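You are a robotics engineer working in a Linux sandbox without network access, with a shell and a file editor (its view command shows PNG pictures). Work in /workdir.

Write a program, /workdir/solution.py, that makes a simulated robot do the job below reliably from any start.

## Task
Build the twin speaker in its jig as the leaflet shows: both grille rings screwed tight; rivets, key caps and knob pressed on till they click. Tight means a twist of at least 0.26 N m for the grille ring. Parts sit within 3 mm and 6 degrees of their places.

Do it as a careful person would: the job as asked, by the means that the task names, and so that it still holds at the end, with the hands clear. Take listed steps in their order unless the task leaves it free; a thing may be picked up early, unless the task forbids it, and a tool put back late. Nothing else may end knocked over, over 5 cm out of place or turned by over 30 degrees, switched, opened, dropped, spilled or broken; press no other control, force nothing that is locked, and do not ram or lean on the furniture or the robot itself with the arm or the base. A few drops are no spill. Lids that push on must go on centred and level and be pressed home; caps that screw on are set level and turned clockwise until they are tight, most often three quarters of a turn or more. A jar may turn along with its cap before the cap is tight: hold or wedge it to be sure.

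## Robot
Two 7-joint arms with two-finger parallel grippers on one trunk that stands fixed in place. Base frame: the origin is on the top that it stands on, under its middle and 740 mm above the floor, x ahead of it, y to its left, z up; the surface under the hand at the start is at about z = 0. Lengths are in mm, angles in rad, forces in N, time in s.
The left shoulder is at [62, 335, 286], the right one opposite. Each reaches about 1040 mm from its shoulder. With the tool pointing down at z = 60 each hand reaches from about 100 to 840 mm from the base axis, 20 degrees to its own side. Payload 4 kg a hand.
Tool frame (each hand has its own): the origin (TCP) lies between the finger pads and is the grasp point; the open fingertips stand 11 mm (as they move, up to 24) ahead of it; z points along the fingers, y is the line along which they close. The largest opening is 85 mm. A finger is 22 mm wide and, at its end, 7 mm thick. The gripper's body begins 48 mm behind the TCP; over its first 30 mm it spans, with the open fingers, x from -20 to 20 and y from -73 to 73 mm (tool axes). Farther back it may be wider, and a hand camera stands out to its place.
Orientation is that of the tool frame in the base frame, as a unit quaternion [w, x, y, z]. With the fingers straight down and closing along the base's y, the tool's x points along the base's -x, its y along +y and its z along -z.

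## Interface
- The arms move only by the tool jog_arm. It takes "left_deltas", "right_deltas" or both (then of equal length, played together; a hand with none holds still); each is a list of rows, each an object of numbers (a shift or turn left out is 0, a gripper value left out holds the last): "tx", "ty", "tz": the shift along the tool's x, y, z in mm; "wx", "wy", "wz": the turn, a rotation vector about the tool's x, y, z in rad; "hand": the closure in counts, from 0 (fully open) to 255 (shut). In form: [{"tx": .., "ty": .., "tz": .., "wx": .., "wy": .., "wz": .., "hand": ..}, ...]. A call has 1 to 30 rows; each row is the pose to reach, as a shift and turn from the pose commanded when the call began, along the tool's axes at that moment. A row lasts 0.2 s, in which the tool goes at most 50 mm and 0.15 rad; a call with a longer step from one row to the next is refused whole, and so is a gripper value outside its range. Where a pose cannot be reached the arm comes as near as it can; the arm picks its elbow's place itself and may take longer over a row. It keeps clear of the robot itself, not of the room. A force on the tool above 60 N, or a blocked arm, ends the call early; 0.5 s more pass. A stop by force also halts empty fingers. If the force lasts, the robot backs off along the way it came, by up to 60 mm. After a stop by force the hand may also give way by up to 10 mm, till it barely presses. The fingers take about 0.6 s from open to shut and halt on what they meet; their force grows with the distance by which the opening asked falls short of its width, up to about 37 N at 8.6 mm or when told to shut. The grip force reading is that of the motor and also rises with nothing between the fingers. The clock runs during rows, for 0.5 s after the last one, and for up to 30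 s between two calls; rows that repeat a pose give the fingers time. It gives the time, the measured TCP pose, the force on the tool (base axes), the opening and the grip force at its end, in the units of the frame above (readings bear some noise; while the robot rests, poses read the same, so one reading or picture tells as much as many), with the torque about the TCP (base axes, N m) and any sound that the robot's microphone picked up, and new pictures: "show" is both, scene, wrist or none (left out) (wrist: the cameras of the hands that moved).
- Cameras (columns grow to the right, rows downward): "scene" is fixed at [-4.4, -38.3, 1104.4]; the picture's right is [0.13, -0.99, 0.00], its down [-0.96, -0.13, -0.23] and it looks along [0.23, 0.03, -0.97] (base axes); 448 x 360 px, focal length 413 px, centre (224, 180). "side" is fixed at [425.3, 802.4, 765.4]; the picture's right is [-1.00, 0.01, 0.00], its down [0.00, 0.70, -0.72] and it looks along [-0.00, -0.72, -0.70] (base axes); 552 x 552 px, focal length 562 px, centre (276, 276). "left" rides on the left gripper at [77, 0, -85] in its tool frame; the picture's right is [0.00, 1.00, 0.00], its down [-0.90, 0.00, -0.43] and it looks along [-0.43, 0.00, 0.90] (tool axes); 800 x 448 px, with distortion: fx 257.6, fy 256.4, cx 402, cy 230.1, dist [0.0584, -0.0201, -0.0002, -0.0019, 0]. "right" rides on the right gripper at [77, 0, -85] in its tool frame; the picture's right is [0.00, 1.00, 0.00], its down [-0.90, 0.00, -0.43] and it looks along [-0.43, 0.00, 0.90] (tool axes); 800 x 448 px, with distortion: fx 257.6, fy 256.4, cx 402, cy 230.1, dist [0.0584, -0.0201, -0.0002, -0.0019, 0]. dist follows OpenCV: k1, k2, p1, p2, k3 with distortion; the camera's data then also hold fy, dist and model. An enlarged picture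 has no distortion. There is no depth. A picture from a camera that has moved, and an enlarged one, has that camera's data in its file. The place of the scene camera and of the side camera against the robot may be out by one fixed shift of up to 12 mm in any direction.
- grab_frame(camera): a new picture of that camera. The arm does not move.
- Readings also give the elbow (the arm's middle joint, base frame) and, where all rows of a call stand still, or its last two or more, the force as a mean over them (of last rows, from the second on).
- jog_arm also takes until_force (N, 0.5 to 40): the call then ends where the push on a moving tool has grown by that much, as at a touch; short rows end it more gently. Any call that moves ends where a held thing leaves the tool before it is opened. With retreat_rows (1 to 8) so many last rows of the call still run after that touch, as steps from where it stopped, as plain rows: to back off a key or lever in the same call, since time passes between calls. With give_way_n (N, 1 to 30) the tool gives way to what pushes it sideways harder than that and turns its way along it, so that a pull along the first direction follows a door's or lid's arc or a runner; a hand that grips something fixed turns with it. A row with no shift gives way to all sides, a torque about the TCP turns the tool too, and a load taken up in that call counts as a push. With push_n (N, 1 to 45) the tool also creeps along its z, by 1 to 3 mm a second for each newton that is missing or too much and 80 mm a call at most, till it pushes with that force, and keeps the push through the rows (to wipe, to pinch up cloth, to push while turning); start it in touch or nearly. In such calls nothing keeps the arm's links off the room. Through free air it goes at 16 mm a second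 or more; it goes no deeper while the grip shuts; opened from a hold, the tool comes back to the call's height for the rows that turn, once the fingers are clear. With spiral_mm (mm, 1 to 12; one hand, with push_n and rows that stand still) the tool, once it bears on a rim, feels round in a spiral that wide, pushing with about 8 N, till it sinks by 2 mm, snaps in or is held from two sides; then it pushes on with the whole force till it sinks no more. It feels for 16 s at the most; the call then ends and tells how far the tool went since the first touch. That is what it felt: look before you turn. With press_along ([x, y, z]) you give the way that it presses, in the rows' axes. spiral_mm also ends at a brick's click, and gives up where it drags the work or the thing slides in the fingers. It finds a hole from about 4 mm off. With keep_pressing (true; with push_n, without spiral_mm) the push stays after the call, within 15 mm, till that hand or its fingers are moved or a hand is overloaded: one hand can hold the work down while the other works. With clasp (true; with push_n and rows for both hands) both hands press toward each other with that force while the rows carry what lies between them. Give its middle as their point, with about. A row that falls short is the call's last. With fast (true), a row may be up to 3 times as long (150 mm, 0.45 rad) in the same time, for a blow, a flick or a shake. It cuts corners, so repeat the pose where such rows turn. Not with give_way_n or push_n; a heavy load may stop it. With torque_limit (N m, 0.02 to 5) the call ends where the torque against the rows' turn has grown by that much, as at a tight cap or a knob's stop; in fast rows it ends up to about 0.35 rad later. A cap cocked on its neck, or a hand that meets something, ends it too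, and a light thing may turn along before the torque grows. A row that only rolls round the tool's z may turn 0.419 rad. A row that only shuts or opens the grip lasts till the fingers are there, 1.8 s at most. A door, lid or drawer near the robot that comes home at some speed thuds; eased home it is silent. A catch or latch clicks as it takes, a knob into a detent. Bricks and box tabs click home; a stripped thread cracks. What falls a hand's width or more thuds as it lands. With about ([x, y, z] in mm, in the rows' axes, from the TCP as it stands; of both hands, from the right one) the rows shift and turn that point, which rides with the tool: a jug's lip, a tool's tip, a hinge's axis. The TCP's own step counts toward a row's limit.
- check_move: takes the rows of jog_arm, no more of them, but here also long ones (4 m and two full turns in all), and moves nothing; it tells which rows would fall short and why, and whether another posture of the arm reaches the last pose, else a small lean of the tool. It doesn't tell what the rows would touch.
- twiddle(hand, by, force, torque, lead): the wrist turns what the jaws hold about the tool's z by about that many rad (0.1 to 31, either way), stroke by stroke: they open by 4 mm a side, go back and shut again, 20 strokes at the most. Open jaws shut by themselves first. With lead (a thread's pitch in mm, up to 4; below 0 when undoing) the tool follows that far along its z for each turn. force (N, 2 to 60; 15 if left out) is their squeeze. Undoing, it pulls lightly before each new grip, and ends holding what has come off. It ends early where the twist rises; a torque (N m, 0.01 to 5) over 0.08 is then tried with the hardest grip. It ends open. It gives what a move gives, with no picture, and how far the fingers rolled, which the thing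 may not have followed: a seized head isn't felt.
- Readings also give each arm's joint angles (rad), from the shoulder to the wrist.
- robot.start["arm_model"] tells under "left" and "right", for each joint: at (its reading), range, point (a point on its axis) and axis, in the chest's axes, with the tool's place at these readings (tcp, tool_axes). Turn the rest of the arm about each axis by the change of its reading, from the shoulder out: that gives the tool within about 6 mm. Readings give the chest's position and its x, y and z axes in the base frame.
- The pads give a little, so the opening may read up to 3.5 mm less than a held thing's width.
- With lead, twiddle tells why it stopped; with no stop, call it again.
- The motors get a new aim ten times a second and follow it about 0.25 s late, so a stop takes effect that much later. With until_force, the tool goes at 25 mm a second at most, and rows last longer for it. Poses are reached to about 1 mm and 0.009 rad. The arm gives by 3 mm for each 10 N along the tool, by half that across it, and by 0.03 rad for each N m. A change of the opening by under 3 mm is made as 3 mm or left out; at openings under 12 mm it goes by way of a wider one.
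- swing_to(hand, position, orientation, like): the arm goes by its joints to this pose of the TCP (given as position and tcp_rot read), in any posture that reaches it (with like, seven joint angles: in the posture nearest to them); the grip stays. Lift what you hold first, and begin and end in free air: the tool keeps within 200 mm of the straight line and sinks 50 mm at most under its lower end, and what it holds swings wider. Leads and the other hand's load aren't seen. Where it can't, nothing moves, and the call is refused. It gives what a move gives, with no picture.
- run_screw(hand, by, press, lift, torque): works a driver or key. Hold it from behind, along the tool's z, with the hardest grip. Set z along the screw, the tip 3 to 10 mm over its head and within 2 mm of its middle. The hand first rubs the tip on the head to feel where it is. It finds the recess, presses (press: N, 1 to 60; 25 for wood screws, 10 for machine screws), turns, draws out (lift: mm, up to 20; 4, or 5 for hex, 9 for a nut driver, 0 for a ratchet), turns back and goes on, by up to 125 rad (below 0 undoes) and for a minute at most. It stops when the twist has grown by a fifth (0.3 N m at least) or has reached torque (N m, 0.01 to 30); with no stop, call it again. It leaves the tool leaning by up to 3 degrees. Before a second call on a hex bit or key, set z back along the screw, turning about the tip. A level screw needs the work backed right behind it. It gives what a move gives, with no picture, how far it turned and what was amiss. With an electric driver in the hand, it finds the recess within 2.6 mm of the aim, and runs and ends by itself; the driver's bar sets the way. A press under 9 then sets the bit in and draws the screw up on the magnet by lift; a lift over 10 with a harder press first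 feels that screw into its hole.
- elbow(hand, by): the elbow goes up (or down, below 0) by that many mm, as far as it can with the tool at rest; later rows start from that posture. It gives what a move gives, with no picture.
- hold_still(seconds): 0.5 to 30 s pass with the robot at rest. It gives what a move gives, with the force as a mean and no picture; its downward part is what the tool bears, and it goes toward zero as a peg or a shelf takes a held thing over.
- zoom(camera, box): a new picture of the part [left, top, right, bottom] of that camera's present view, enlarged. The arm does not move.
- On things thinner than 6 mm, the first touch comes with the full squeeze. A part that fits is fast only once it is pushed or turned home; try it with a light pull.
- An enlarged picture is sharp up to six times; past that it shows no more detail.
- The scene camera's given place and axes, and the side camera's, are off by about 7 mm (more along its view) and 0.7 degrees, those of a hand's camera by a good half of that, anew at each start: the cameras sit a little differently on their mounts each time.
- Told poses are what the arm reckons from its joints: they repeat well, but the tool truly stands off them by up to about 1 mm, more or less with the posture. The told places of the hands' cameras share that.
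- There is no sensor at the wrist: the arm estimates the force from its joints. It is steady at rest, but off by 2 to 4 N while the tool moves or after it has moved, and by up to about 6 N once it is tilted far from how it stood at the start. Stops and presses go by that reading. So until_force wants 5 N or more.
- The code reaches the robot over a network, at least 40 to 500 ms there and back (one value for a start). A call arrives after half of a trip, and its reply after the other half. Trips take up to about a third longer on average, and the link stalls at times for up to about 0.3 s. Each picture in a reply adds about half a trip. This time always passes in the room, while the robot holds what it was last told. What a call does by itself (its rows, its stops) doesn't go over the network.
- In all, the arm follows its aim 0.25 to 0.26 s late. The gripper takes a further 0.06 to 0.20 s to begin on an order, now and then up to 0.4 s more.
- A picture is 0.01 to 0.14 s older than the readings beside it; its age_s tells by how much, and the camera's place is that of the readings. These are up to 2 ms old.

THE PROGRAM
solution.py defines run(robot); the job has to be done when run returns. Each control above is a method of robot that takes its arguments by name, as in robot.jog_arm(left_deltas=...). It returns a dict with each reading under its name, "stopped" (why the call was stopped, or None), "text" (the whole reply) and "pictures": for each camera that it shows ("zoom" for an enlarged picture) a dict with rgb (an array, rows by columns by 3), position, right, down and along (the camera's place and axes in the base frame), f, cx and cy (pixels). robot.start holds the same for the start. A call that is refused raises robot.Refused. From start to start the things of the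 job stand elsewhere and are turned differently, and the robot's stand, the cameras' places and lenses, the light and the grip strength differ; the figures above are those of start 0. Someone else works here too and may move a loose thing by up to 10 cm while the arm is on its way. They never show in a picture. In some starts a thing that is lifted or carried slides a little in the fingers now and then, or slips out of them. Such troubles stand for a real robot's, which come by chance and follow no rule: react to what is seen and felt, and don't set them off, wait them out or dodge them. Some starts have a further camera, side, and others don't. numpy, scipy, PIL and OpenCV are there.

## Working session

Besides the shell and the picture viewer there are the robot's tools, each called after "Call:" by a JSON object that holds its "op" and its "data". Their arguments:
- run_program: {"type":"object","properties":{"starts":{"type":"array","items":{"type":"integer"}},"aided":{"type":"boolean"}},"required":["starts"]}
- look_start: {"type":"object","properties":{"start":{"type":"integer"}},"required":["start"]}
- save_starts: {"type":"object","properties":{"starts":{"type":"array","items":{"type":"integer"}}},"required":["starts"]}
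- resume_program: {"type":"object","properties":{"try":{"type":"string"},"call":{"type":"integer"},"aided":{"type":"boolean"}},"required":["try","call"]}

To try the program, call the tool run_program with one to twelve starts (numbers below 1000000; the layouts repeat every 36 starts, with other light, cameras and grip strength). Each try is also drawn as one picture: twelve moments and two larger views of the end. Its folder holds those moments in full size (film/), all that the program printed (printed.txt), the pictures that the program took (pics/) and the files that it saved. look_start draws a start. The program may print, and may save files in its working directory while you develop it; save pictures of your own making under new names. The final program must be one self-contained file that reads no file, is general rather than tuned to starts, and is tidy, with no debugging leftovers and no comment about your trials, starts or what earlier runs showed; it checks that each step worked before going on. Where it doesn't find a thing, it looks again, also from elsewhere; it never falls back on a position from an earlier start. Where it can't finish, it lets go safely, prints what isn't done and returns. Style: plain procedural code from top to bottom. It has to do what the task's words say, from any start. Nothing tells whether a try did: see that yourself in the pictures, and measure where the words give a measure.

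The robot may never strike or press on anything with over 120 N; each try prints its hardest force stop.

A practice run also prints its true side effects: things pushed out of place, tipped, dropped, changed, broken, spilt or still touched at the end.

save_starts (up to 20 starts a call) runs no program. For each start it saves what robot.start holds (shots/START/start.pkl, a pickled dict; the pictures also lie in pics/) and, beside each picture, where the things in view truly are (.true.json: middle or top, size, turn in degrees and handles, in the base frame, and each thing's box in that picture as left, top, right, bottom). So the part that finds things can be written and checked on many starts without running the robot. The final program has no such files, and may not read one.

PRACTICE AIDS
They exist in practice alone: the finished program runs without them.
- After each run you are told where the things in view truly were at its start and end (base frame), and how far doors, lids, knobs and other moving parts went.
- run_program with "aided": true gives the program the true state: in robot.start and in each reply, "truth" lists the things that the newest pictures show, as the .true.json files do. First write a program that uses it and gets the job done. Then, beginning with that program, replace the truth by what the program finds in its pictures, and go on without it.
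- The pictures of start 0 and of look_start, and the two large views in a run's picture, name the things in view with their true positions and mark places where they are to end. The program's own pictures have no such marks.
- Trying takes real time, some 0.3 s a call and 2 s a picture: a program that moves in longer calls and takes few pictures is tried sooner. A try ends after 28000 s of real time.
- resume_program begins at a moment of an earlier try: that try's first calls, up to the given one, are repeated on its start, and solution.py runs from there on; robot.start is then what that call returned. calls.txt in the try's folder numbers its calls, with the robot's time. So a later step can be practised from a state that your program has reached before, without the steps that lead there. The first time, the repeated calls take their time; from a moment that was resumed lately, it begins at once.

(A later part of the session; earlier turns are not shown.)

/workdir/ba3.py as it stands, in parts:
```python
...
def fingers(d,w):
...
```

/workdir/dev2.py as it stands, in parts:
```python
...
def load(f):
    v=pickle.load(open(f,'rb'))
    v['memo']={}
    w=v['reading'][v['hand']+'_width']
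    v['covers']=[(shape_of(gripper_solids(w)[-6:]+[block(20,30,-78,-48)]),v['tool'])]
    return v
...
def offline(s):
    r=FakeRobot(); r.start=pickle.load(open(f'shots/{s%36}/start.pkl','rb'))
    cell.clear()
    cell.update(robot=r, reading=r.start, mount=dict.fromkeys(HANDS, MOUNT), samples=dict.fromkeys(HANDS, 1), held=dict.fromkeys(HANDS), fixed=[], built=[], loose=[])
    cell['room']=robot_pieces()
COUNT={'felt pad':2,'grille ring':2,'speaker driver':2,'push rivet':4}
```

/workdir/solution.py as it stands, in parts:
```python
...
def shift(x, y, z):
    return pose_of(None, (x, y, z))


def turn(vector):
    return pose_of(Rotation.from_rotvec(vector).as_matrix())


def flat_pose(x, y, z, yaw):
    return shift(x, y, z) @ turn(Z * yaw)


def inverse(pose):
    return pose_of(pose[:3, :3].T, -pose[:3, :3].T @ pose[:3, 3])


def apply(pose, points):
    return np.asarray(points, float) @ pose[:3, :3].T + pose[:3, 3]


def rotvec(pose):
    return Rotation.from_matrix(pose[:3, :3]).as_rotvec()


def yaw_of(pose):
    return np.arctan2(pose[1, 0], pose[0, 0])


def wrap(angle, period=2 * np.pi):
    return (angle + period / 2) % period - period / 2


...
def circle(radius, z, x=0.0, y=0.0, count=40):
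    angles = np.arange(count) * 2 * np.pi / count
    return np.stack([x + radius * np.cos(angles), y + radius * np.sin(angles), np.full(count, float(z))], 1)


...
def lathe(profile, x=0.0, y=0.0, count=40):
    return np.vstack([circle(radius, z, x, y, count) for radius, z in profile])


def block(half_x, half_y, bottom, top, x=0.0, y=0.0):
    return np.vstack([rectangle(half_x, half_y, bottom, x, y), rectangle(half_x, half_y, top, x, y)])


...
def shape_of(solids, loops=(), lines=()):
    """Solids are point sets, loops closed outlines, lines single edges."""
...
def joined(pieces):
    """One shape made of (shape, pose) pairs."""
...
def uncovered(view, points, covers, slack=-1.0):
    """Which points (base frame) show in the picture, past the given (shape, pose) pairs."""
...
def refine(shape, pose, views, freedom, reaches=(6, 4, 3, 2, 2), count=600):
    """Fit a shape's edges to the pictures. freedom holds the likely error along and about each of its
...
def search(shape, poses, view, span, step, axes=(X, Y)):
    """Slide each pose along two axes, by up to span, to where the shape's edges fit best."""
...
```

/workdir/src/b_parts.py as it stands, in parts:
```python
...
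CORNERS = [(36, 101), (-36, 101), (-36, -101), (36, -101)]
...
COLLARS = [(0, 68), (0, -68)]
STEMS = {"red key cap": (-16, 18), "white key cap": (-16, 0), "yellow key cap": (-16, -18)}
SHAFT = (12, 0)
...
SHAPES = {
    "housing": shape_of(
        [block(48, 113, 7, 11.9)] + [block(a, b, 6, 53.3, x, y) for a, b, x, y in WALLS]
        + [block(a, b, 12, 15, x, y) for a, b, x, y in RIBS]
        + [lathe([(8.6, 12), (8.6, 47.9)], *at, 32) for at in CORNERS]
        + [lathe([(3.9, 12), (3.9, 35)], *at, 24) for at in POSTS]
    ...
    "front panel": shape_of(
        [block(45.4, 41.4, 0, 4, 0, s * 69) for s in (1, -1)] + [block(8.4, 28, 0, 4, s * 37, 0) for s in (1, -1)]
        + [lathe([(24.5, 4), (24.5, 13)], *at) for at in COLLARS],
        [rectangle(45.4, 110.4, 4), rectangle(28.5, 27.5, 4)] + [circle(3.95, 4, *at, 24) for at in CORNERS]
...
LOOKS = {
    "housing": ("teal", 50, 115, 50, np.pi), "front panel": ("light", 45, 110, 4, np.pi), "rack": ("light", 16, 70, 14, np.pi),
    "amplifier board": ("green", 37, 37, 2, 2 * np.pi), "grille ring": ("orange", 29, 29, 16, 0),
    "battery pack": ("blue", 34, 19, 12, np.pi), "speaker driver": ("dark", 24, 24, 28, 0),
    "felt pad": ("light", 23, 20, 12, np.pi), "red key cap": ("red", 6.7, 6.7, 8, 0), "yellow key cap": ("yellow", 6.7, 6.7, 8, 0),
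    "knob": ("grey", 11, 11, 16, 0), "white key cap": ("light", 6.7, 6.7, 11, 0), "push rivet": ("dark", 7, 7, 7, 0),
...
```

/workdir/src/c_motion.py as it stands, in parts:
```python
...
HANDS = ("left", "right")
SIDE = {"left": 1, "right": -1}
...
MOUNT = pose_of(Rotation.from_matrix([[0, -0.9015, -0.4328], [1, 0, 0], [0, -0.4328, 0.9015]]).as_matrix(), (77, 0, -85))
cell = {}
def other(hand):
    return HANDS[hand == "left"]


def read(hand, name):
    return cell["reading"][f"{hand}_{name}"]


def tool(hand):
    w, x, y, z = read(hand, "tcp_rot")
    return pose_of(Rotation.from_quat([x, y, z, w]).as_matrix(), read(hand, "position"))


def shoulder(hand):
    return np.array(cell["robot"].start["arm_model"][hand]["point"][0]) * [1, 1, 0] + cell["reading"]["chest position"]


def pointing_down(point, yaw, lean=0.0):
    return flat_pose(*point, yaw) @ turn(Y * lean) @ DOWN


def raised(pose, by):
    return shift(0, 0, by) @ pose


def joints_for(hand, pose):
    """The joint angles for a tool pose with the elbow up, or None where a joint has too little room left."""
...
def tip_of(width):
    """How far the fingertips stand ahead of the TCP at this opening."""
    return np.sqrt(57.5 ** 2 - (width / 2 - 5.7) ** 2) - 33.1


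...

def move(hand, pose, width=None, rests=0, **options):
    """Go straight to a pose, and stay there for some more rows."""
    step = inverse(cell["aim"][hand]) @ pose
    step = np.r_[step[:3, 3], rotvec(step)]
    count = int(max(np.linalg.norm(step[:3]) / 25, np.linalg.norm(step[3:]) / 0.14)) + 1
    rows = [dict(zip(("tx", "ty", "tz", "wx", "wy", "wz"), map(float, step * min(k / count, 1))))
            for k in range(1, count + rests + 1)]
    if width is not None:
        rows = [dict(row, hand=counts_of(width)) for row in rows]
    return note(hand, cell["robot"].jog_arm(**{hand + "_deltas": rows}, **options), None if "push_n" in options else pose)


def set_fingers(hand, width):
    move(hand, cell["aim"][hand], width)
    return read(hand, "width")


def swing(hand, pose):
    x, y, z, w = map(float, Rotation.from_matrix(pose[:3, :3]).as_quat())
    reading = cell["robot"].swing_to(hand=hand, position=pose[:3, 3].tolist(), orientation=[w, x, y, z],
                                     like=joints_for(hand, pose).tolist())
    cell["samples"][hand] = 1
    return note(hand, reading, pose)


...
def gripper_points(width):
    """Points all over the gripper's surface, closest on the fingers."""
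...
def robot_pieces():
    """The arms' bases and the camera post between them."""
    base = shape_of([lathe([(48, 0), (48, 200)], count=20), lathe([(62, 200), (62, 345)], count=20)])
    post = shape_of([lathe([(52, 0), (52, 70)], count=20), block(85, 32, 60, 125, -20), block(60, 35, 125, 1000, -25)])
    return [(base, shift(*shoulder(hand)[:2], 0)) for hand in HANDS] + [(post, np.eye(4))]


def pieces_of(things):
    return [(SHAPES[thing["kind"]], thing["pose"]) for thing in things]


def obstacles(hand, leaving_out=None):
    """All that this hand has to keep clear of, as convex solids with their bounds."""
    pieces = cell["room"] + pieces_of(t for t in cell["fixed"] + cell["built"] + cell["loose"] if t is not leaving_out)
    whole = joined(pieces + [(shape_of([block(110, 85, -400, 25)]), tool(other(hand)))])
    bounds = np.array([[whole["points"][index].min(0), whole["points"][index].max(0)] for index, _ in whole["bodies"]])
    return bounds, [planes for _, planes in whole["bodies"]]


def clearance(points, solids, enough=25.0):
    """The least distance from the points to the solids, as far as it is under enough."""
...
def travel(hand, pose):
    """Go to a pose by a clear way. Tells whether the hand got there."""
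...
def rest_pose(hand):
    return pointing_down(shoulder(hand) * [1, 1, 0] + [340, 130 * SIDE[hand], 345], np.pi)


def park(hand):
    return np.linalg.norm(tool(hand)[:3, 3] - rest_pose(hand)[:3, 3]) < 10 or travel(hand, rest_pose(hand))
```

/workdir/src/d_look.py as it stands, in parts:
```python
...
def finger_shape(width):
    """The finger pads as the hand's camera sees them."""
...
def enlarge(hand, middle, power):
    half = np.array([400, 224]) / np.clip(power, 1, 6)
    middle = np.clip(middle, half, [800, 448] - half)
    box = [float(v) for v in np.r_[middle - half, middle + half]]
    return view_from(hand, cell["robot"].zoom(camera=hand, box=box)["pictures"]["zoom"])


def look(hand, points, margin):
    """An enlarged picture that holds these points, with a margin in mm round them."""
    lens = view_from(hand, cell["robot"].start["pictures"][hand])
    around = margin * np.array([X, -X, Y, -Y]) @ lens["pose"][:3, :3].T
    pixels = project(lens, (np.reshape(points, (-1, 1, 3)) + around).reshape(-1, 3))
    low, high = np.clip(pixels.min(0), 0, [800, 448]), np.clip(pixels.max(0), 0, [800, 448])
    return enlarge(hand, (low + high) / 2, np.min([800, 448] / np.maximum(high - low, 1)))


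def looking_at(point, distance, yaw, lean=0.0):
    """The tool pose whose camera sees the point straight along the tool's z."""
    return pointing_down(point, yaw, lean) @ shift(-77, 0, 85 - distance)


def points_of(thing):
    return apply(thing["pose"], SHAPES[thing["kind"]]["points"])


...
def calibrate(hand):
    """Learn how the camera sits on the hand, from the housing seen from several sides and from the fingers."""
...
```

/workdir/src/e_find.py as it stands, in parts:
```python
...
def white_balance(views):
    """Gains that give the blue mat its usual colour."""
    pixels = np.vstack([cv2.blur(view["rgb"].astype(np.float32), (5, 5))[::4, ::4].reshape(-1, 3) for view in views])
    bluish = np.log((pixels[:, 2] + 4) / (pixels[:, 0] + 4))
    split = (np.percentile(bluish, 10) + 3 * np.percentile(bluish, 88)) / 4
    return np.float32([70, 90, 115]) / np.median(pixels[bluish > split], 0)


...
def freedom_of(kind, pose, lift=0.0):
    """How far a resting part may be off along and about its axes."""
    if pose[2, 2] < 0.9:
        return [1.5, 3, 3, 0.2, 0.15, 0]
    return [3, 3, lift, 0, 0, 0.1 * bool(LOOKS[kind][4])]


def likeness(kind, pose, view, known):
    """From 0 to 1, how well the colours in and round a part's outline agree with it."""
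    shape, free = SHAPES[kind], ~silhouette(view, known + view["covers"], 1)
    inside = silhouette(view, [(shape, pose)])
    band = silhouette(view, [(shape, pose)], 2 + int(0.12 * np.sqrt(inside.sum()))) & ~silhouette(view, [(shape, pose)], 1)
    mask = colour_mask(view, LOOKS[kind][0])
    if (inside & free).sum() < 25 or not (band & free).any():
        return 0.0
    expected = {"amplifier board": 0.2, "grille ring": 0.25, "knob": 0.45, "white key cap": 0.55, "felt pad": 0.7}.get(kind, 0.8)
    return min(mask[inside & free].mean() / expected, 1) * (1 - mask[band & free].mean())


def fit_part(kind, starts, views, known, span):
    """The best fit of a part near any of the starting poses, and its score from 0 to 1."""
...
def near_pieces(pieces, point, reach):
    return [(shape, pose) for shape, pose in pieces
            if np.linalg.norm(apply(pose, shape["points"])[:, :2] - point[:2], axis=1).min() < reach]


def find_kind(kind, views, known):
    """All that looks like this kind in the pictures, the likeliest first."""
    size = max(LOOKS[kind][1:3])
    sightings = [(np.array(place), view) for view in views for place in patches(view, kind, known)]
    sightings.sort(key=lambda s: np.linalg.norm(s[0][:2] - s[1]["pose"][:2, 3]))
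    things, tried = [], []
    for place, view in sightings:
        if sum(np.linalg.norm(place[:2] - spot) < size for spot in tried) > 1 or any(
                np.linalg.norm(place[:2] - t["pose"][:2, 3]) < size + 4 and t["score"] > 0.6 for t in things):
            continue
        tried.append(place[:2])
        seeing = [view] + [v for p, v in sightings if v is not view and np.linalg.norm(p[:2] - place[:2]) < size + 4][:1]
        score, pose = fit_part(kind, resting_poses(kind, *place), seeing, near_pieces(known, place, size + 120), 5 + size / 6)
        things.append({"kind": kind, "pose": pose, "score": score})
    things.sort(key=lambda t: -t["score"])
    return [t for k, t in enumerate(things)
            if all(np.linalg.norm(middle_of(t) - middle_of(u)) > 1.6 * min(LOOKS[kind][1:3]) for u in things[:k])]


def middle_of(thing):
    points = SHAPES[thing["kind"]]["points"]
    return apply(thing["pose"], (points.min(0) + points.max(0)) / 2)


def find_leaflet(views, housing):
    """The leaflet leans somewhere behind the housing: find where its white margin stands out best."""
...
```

View /workdir/v/a.png

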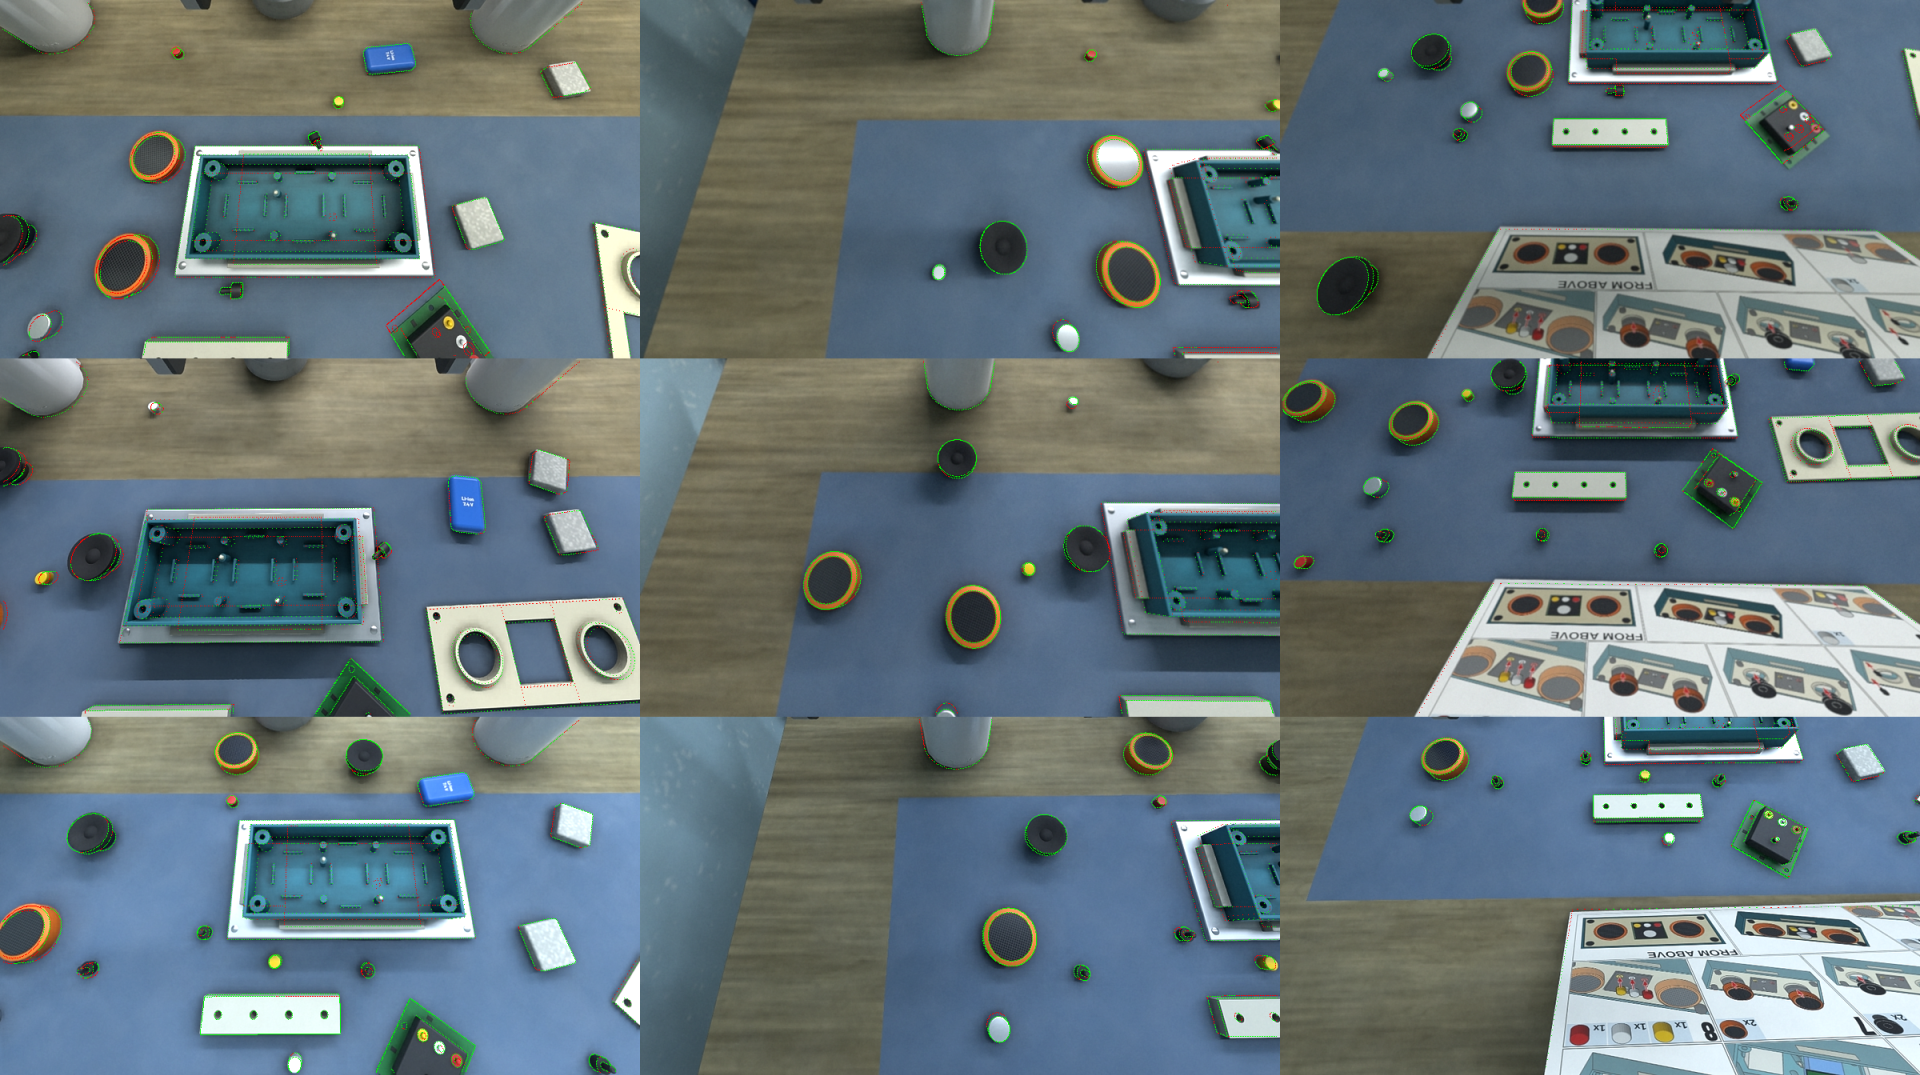

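```bash
cd /workdir && python3 - <<'EOF'
s=open('src/b_parts.py').read()
s=s.replace('''        [block(45.4, 41.4, 0, 4, 0, s * 69) for s in (1, -1)] + [block(8.4, 28, 0, 4, s * 37, 0) for s in (1, -1)]
        + [lathe([(24.5, 4), (24.5, 13)], *at) for at in COLLARS],''','''        [block(45.4, 110.4, 0, 4)] + [lathe([(24.5, 4), (24.5, 13)], *at) for at in COLLARS],''')
s+='''
# Ways to take each part: where (x, y), the turns of the tool, the width there, and the height of the
# fingertips for building it in and for only moving it.
ALONG, ACROSS = (0, np.pi), (np.pi / 2, -np.pi / 2)
GRIPS = {
    "felt pad": [((0, 0), ACROSS, 46, 5.5, 2), ((0, 0), ALONG, 40, 5.5, 2)],
    "battery pack": [((7, 0), ALONG, 38, 5, 2), ((0, 0), ACROSS, 68, 5, 2)],
    "amplifier board": [((2, 0), ALONG, 52, 9.5, 7), ((0, 0), ACROSS, 53.8, 9.5, 7)],
    "front panel": [(COLLARS[0], ALONG, 49, 5.2, 5.2)],
    "push rivet": [((0, 0), (0,), 6, 11.8, 11.8)], "speaker driver": [((0, 0), (0,), 48, 24.8, 18)],
    "grille ring": [((0, 0), (0,), 58, 9, 3)], "knob": [((0, 0), (0,), 21.9, 4, 2)],
    **dict.fromkeys(STEMS, [((0, 0), (0,), 13.3, 2.5, 1.5)]),
}

# The leaflet's steps: the part, what it goes on, and its place there.
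STEPS = ([("felt pad", "housing", shift(*at, 12)) for at in COLLARS]
         + [("battery pack", "housing", shift(0, 0, 12)), ("amplifier board", "housing", shift(0, 0, 35)),
            ("front panel", "housing", shift(0, 0, 48))]
         + [("push rivet", "housing", shift(*at, 62.6) @ turn(Y * np.pi)) for at in CORNERS]
         + [("speaker driver", "front panel", shift(*at, -10.5)) for at in COLLARS]
         + [("grille ring", "front panel", shift(*at, 4.5)) for at in COLLARS]
         + [(cap, "amplifier board", shift(*at, 21)) for cap, at in STEMS.items()]
         + [("knob", "amplifier board", shift(*SHAFT, 21))])
'''
open('src/b_parts.py','w').write(s)
s=open('src/e_find.py').read()
s=s.replace('''    sightings.sort(key=lambda s: np.linalg.norm(s[0][:2] - s[1]["pose"][:2, 3]))''','''    sightings.sort(key=lambda s: np.linalg.norm(s[0][:2] - s[1]["pose"][:2, 3])
                   + 600 * np.mean(~uncovered(s[1], circle(1.3 * size, 0, *s[0][:2]), s[1]["covers"])) ** 0.25)''')
s=s.replace('''"knob": 0.45,''','''"front panel": 0.6, "knob": 0.45,''')
s+='''

def survey_views(hand, places, height):
    views = []
    for x, y in places:
        if travel(hand, looking_at((x, y * SIDE[hand], 0), height, np.pi)):
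            views.append(enlarge(hand, (400, 140), 1.6))
    return views


def wanted(kind):
    return sum(step[0] == kind for step in STEPS) - sum(thing["kind"] == kind for thing in cell["built"])


def sort_out(views):
    """Find the loose parts in the pictures, the large ones first. Tells whether all were there."""
    known = cell["room"] + pieces_of(cell["fixed"] + cell["built"])
    cell["loose"] = []
    for kind in LOOKS:
        count = wanted(kind) if kind != "rack" else 1
        if kind != "housing" and count:
            things = [thing for thing in find_kind(kind, views, known)[:count] if thing["score"] > 0.45]
            cell["loose"] += things
            known = known + pieces_of(things)
    log('survey', [(t['kind'], middle_of(t).round().tolist(), round(float(t['score']), 2)) for t in cell['loose']])  #DBG
    return all(sum(thing["kind"] == kind for thing in cell["loose"]) == wanted(kind) for kind in GRIPS)
'''
open('src/e_find.py','w').write(s)
s=open('src/c_motion.py').read()
s=s.replace('''    return np.array(cell["robot"].start["arm_model"][hand]["point"][0]) * [1, 1, 0] + cell["reading"]["chest position"]''','''    return cell["shoulder"][hand]''')
s=s.replace('def move(hand, pose, width=None, rests=0, **options):','def move(hand, pose, width=None, pace=25.0, rests=0, **options):')
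s=s.replace('''    count = int(max(np.linalg.norm(step[:3]) / 25, np.linalg.norm(step[3:]) / 0.14)) + 1''','''    count = min(int(max(np.linalg.norm(step[:3]) / pace, np.linalg.norm(step[3:]) / 0.14)) + 1, 30 - rests)''')
s=s.replace('''"""Go straight to a pose, and stay there for some more rows."""''','''"""Go straight to a pose at so many mm a row, and stay there for some more rows."""''')
open('src/c_motion.py','w').write(s)
s=open('src/d_look.py').read()
s=s.replace('cell["robot"].start["pictures"][hand]','cell["lens"][hand]')
open('src/d_look.py','w').write(s)
EOF
cat > src/f_plan.py <<'EOF'


# ---------------------------------------------------------------- choosing grips

def symmetries(kind):
    period = LOOKS[kind][4] or np.pi / 12
    return [turn(Z * angle) for angle in np.arange(round(2 * np.pi / period)) * period]


def grips_on(kind, lean=0.0, building=True):
    """(tool pose in the part's frame, width) pairs. A leaning finger takes the part with its lower corner."""
    grips = []
    for (x, y), yaws, width, *tips in GRIPS[kind]:
        pivot = shift(-4 * np.sign(lean), 0, 5 - tip_of(width))
        for yaw in yaws:
            pose = pointing_down((x, y, 0), yaw, lean) @ pivot
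            lowest = apply(pose, finger_shape(width)["points"])[:, 2].min()
            grips.append((raised(pose, tips[not building] - lowest), width))
    return grips


def pose_cost(hand, pose, points, solids):
    """How awkward a tool pose is for the arm and for lack of room; infinite where it won't do."""
    joints = joints_for(hand, pose)
    if joints is None or joints_for(hand, raised(pose, 80)) is None or pose[1, 3] * SIDE[hand] < -290:
        return np.inf
    room = clearance(apply(raised(pose, 3), points), solids, 14)
    if room < 1.5 or clearance(apply(raised(pose, 60), points[::2]), solids, 8) < 8:
        return np.inf
    return 40 / room + 0.3 * joints[6] ** 2 + 2 * (joints[3] - 1.7) ** 2


def best_pose(hand, poses, opening, solids, extra=lambda pose: 0.0):
    points = gripper_points(opening)
    costs = [pose_cost(hand, pose, points, solids) + extra(pose) for pose in poses]
    return min(costs), poses[int(np.argmin(costs))]


def placing_pose(hand, kind, place, grip, width):
    """The best tool pose for building a part in, with the camera over the housing if it can be."""
    middle = cell["housing"]["pose"][:2, 3]
    return best_pose(hand, [place @ twin @ grip for twin in symmetries(kind)], width + 5, obstacles(hand),
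                     lambda pose: np.linalg.norm(apply(pose, 77 * X)[:2] - middle) / 30)


def picking_pose(hand, thing, grip, width):
    return best_pose(hand, [thing["pose"] @ twin @ grip for twin in symmetries(thing["kind"])],
                     min(width + 12, 85), obstacles(hand, thing))


def direct_plans(thing, place, hands=HANDS):
    """Ways to take a part that also suit its place, the best first."""
    plans = []
    for hand in hands:
        for grip, width in grips_on(thing["kind"]):
            cost, pose = picking_pose(hand, thing, grip, width)
            if cost < np.inf:
                cost += placing_pose(hand, thing["kind"], place, grip, width)[0]
                plans.append({"cost": cost, "hand": hand, "thing": thing, "grip": inverse(thing["pose"]) @ pose, "width": width})
    return sorted((plan for plan in plans if plan["cost"] < np.inf), key=lambda plan: plan["cost"])
EOF
cat > src/g_hand.py <<'EOF'


# ---------------------------------------------------------------- taking and placing

def pieces_round(thing, reach):
    others = [t for t in cell["fixed"] + cell["built"] + cell["loose"] if t is not thing]
    return near_pieces(cell["room"] + pieces_of(others), middle_of(thing), reach)


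def take(plan):
    """Look at a part from two places, and close the fingers on it. Tells whether they hold it."""
    hand, thing, width = plan["hand"], plan["thing"], plan["width"]
    kind, opening = thing["kind"], min(plan["width"] + 12, 85)
    grasp = thing["pose"] @ plan["grip"]
    points, solids = gripper_points(opening), obstacles(hand)
    vantages = [raised(grasp, 70 + LOOKS[kind][2] / 2) @ shift(-back, 0, 0) for back in (65, 35, 0)]
    vantage = next((v for v in vantages if joints_for(hand, v) is not None and clearance(apply(v, points), solids, 15) >= 15), vantages[-1])
    if not travel(hand, vantage):
        return False
    known = pieces_round(thing, LOOKS[kind][2] + 80)
    views = [look(hand, points_of(thing), 14)]
    score, pose = fit_part(kind, [thing["pose"] @ turn(Z * by) for by in (0, -0.04, 0.04)[:1 + 2 * bool(LOOKS[kind][4])]], views, known, 8)
    keep(f'take{len(cell["built"])}a', views[0]); log('look1', kind, round(score, 2), pose[:3, 3] - thing['pose'][:3, 3])  #DBG
    if score < 0.5:
        return False
    thing["pose"] = pose
    move(hand, raised(pose @ plan["grip"], 35), opening)
    views.append(look(hand, points_of(thing), 6))
    pose, found = refine(SHAPES[kind], pose, [dict(view, covers=view["covers"] + known) for view in views], freedom_of(kind, pose, 1.0))
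    score = likeness(kind, pose, views[1], known) * refine(SHAPES[kind], pose, [dict(views[1], covers=views[1]["covers"] + known)], [0.1] * 3 + [0] * 3, (2,))[1]
    keep(f'take{len(cell["built"])}b', views[1]); log('look2', kind, round(found, 2), round(score, 2), pose[:3, 3] - thing['pose'][:3, 3], pose[:3, 3])  #DBG
    if score < 0.45:
        return False
    thing["pose"] = pose
    grasp = pose @ plan["grip"]
    stopped = move(hand, grasp, pace=4, until_force=9)["stopped"]
    log('down', stopped, (inverse(grasp) @ tool(hand))[:3, 3]); brief(hand)  #DBG
    if stopped:
        move(hand, raised(grasp, 40))
        return False
    reached = tool(hand)
    held = set_fingers(hand, 0)
    brief(hand)  #DBG
    grip = inverse(reached) @ pose
    cell["loose"] = [t for t in cell["loose"] if t is not thing]
    cell["held"][hand] = {"kind": kind, "grip": shift(0, -(grip @ plan["grip"])[1, 3], 0) @ grip, "width": width, "read": held}
    move(hand, raised(grasp, 30), pace=10)
    brief(hand)  #DBG
    return True


def fit_held(hand):
    """See how the part sits in the fingers. Gives the share of its edges that were found."""
    held = cell["held"][hand]
    tip = shift(0, 0, tip_of(held["width"]) - 4)
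    shape = joined([(SHAPES[held["kind"]], inverse(tip) @ held["grip"])])
    frame = tool(hand) @ tip
    view = look(hand, apply(frame, shape["points"]), 6)
    keep(f'held{len(cell["built"])}', view)  #DBG
    pose, found = refine(shape, search(shape, [frame], view, 4, 0.4, (frame[:3, 0], frame[:3, 1])), [view], [3, 1, 3, 0.01, 0.03, 0.03])
    log('held loose', round(found, 2), (inverse(frame) @ pose)[:3, 3], 1e3 * rotvec(inverse(frame) @ pose))  #DBG
    pose, found = refine(shape, frame, [view], [2, 0.5, 0.1, 0.002, 0.005, 0.03], (8, 6, 4, 3, 2, 2))
    log('held tight', round(found, 2), (inverse(frame) @ pose)[:3, 3], 1e3 * rotvec(inverse(frame) @ pose))  #DBG
    held["grip"] = inverse(tool(hand)) @ pose @ inverse(tip) @ held["grip"]
    return found


def locate(hand, base, near):
    """See afresh where a thing that is built in stands, from the hand's present place."""
    view = look(hand, [near, apply(tool(hand), [60, 0, 40])], 45)
    others = [thing for thing in [cell["housing"]] + cell["built"] if thing is not base]
    view["covers"] += pieces_of(others)
    if cell["held"][hand]:
        view["covers"].append((SHAPES[cell["held"][hand]["kind"]], tool(hand) @ cell["held"][hand]["grip"]))
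    keep(f'base{len(cell["built"])}', view)  #DBG
    pose, found = refine(SHAPES[base["kind"]], base["pose"], [view], [1, 1, 0.7, 0.001, 0.001, 0.006], (5, 4, 3, 2, 2), 1200)
    log('locate', base['kind'], round(found, 2), (inverse(base['pose']) @ pose)[:3, 3], 1e3 * rotvec(inverse(base['pose']) @ pose), pose[:3, 3])  #DBG
    if found > 0.55:
        base["pose"] = flat_pose(*pose[:3, 3], yaw_of(pose))
    return found


def base_of(name):
    return next(thing for thing in [cell["housing"]] + cell["built"] if thing["kind"] == name)
EOF
cat > dbg.py <<'EOF'


import pickle, time, base64, zlib
LOG = open('log.txt', 'w', buffering=1)
np.set_printoptions(precision=2, suppress=True, linewidth=170, legacy='1.25')
def log(*a): print(f"[{cell['reading']['clock']:.0f} #{CALLS[0]}]", *a, file=LOG)
CALLS = [0]
KEPT = {}
def keep(name, view):
    KEPT[name] = KEPT.get(name, 0) + 1
    name += '' if KEPT[name] == 1 else f'_{KEPT[name]}'
    ok, png = cv2.imencode('.png', view['rgb'][..., ::-1])
    pickle.dump({k: v for k, v in view.items() if k in ('hand','tool','pose','f','fy','cx','cy','dist')} | {'reading': {k: v for k, v in cell['reading'].items() if k not in ('pictures', 'truth')}, 'state': state()}, open(name + '.pkl', 'wb'))
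    open(name + '.png', 'wb').write(png.tobytes())
def state():
    return {k: v for k, v in cell.items() if k not in ('robot', 'reading', 'room')}
def checkpoint(name):
    pickle.dump((CALLS[0], state()), open(f'cp_{name}.pkl', 'wb')); log('checkpoint', name)
def brief(h):
    r = cell['reading']
    log(' ', h, r[h+'_position'], 'F', r[h+'_contact_force'], 'T', r[h+'_torque'], 'w', r[h+'_width'], r[h+'_finger_force'], 'stop', r['stopped'], extra(r))
def extra(r):
    return [l for l in r['text'].split('\n') if not l.startswith(('clock', 'left_', 'right_', 'chest', 'left joints', 'right joints')) and l.strip()]
class Counted:
    def __init__(self, robot): self.r = robot; self.start = robot.start; self.Refused = robot.Refused
    def __getattr__(self, name):
        def call(**kw):
            CALLS[0] += 1
            try: r = getattr(self.r, name)(**kw)
            except self.Refused as e:
                log('REFUSED', name, e); raise
            if name not in ('zoom', 'grab_frame', 'check_move') and (r['stopped'] or extra(r)): log('   >>', name, r['stopped'], [k for k in r if not k.startswith(('left_','right_','chest')) and k not in ('stopped','text','pictures','clock')], extra(r))
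            return r
        return call
def restore(robot, blob):
    n, st = pickle.loads(zlib.decompress(base64.b64decode(blob)))
    CALLS[0] = n
    cell.clear(); cell.update(st); cell.update(robot=Counted(robot), reading=robot.start); cell['room'] = make_room()
EOF
cat > src/h_job.py <<'EOF'


# ---------------------------------------------------------------- the job

def make_room():
    """The robot's own parts, and the walls along the far and the right edge of the table."""
    if "housing" not in cell:
        return robot_pieces()
    walls = shape_of([block(50, 900, 0, 900, 540, 0), block(900, 50, 0, 900, 0, -800)])
    return robot_pieces() + [(walls, shift(*cell["housing"]["pose"][:2, 3], 0))]


def begin(robot):
    start = robot.start
    cell.clear()
    cell.update(robot=robot, reading=start, mount=dict.fromkeys(HANDS, MOUNT), samples=dict.fromkeys(HANDS, 1),
                held=dict.fromkeys(HANDS), fixed=[], built=[], loose=[], gain={}, table=[(0, -700), (760, 700)])
    cell["shoulder"] = {hand: np.array(start["arm_model"][hand]["point"][0]) * [1, 1, 0] + start["chest position"] for hand in HANDS}
    cell["lens"] = {hand: dict(start["pictures"][hand], rgb=None) for hand in HANDS}
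    cell["aim"] = {hand: tool(hand) for hand in HANDS}
    cell["room"] = make_room()
    for hand in HANDS:
        move(hand, raised(tool(hand), max(345 - tool(hand)[2, 3], 0)))
        swing(hand, rest_pose(hand))


def get_bearings():
    views = []
    for hand in HANDS:
        mine = survey_views(hand, [(330, 330), (600, 330), (560, 60), (330, 60)], 430)
        cell["gain"][hand] = white_balance(mine)
        views += mine
        if "housing" not in cell:
            found = find_kind("housing", mine, cell["room"])
            pose = found[0]["pose"]
            cell["housing"] = {"kind": "housing", "pose": flat_pose(*pose[:3, 3], wrap(yaw_of(pose), np.pi))}
            cell["fixed"] = [cell["housing"]]
        calibrate(hand)
        park(hand)
    housing = cell["housing"]["pose"]
    for view in views:
        view["pose"] = view["tool"] @ cell["mount"][view["hand"]]
    [keep(f's{k}', v) for k, v in enumerate(views)]  #DBG
    cell["table"] = [(0, housing[1, 3] - 660), (housing[0, 3] + 460, housing[1, 3] + 660)]
    cell["room"] = make_room()
    cell["fixed"] += [{"kind": "jig", "pose": housing}, find_leaflet([v for v in views if v["pose"][0, 3] > 500], housing)]
    return sort_out(views)
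EOF
cat > x3.py <<'EOF'
def simple_place(hand, step):
    kind, on, seat = step
    base = base_of(on); held = cell['held'][hand]
    cost, pose = placing_pose(hand, kind, base['pose'] @ seat, inverse(held['grip']), held['width'])
    twin = inverse(base['pose'] @ seat) @ pose @ held['grip']
    up = max(62 - (base['pose'] @ seat)[2, 3], 22)
    log('place cost', cost, travel(hand, raised(pose, up))); brief(hand)
    fit_held(hand); locate(hand, base, (base['pose'] @ seat)[:3, 3])
    goal = base['pose'] @ seat @ twin @ inverse(held['grip'])
    move(hand, raised(goal, 14), pace=10); log('above', (inverse(raised(goal, 14)) @ tool(hand))[:3, 3])
    move(hand, raised(goal, -4), pace=1, until_force=6); log('touch', (inverse(goal) @ tool(hand))[:3, 3]); brief(hand)
    set_fingers(hand, held['width'] + 5); brief(hand)
    thing = {'kind': kind, 'pose': base['pose'] @ seat}
    cell['held'][hand] = None; cell['built'].append(thing)
    move(hand, raised(goal, up + 15), pace=10); brief(hand)
    locate(hand, thing, thing['pose'][:3, 3])
def run(robot):
    begin(Counted(robot))
    log(get_bearings()); checkpoint('0')
    for step in STEPS[:5]:
        place = base_of(step[1])['pose'] @ step[2]
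        t = time.process_time()
        plans = sorted((p for th in cell['loose'] if th['kind'] == step[0] for p in direct_plans(th, place)), key=lambda p: p['cost'])
        log('plans', [(p['hand'], round(p['cost'], 1), p['width']) for p in plans], time.process_time() - t)
        hand = plans[0]['hand']; park(other(hand))
        if not take(plans[0]): return
        simple_place(hand, step); checkpoint(len(cell['built']))
EOF
cat > build.sh <<'EOF'
#!/bin/bash
# build.sh x.py [checkpoint.pkl] : test build
cat src/*.py dbg.py > solution.py
if [ -n "$2" ]; then python3 -c "
import base64,zlib,pickle,sys
b=open('$2','rb').read(); print('BLOB =',repr(base64.b64encode(zlib.compress(b)).decode())); print('resume at call',pickle.loads(b)[0],file=sys.stderr)" >> solution.py; fi
cat $1 >> solution.py
cd /tmp && python3 -c "exec(open('/workdir/solution.py').read())"
EOF
chmod +x build.sh; ./build.sh x3.py
python3 - <<'EOF'
s=open('/workdir/dev2.py').read()
s=s.replace("    v['memo']={}\n","    v['memo']={}\n    if 'rgb' not in v: v['rgb']=cv2.imread(f[:-3]+'png')[...,::-1].copy()\n")
s=s.replace("    cell['room']=robot_pieces()","    cell['shoulder']={h:np.array([60,330*SIDE[h],286.]) for h in HANDS}; cell['room']=robot_pieces()")
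open('/workdir/dev2.py','w').write(s)
EOF
```

```text
(no output)
```

Call:
{"op": "run_program", "data": {"starts": [0]}}

```text
start 0: the program crashed; ended at 120 s after 42 calls; force stops 0; side effects: none; picture: runs/013_start0/film.png
truly, at the start (base frame, mm): battery pack middle [297.0, 313.0, 10.0], turned -171.0 degrees; felt pad middle [266.0, 193.0, 8.0], turned -100.0 degrees; felt pad middle [294.0, 420.0, 8.0], turned -179.0 degrees; amplifier board middle [450.0, 133.0, 15.0], turned -14.0 degrees; front panel middle [546.0, 370.0, 7.0], turned 32.0 degrees; speaker driver middle [417.0, -44.0, 17.0], turned -75.0 degrees; speaker driver middle [500.0, -112.0, 17.0], turned -98.0 degrees; grille ring middle [557.0, -287.0, 10.0], turned -39.0 degrees; grille ring middle [406.0, -303.0, 10.0], turned -127.0 degrees; push rivet middle [390.0, -213.0, 12.0], turned -45.0 degrees; push rivet middle [516.0, -182.0, 12.0], turned -54.0 degrees; push rivet middle [567.0, -392.0, 12.0], turned -92.0 degrees; push rivet middle [199.0, -321.0, 12.0], turned 57.0 degrees; red key cap middle [479.0, -234.0, 6.0], turned -27.0 degrees; white key cap middle [503.0, 59.0, 6.0], turned 39.0 degrees; yellow key cap middle [244.0, -188.0, 6.0], turned -67.0 degrees
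truly, at the end (base frame, mm): battery pack middle [297.0, 313.0, 10.0], turned -171.0 degrees; felt pad middle [266.0, 193.0, 8.0], turned -100.0 degrees; felt pad middle [294.0, 420.0, 8.0], turned -179.0 degrees; amplifier board middle [450.0, 133.0, 15.0], turned -14.0 degrees; front panel middle [546.0, 370.0, 7.0], turned 32.0 degrees; speaker driver middle [417.0, -44.0, 17.0], turned -75.0 degrees; speaker driver middle [500.0, -112.0, 17.0], turned -98.0 degrees; grille ring middle [557.0, -287.0, 10.0], turned -39.0 degrees; grille ring middle [406.0, -303.0, 10.0], turned -127.0 degrees; push rivet middle [390.0, -213.0, 12.0], turned -45.0 degrees; push rivet middle [516.0, -182.0, 12.0], turned -54.0 degrees; push rivet middle [567.0, -392.0, 12.0], turned -92.0 degrees; push rivet middle [199.0, -321.0, 12.0], turned 57.0 degrees; red key cap middle [479.0, -234.0, 6.0], turned -27.0 degrees; white key cap middle [503.0, 59.0, 6.0], turned 39.0 degrees; yellow key cap middle [244.0, -188.0, 6.0], turned -67.0 degrees
Traceback (most recent call last):
  File "solution.py", line 1133, in run
    hand = plans[0]['hand']; park(other(hand))
           ~~~~~^^^
IndexError: list index out of range
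```

```bash
cd /workdir && cut -c1-260 runs/013_start0/log.txt | grep -v calib; head -5 runs/013_start0/calls.txt | cut -c1-200; tail -2 runs/013_start0/calls.txt | cut -c1-200
```

```text
[120 #42] survey [('front panel', [546.0, 371.0, 6.0], 0.91), ('rack', [450.0, -95.0, 8.0], 0.77), ('amplifier board', [450.0, 134.0, 14.0], 0.93), ('grille ring', [556.0, -287.0, 10.0], 0.99), ('grille ring', [406.0, -303.0, 10.0], 0.96), ('battery pack', [29
[120 #42] True
[120 #42] checkpoint 0
[120 #42] plans [] 0.16422946299999808
1 1.5 s jog_arm
2 8.4 s swing_to
3 10.0 s jog_arm
4 16.8 s swing_to
5 18.9 s swing_to
41 108.8 s zoom
42 120.0 s swing_to
```

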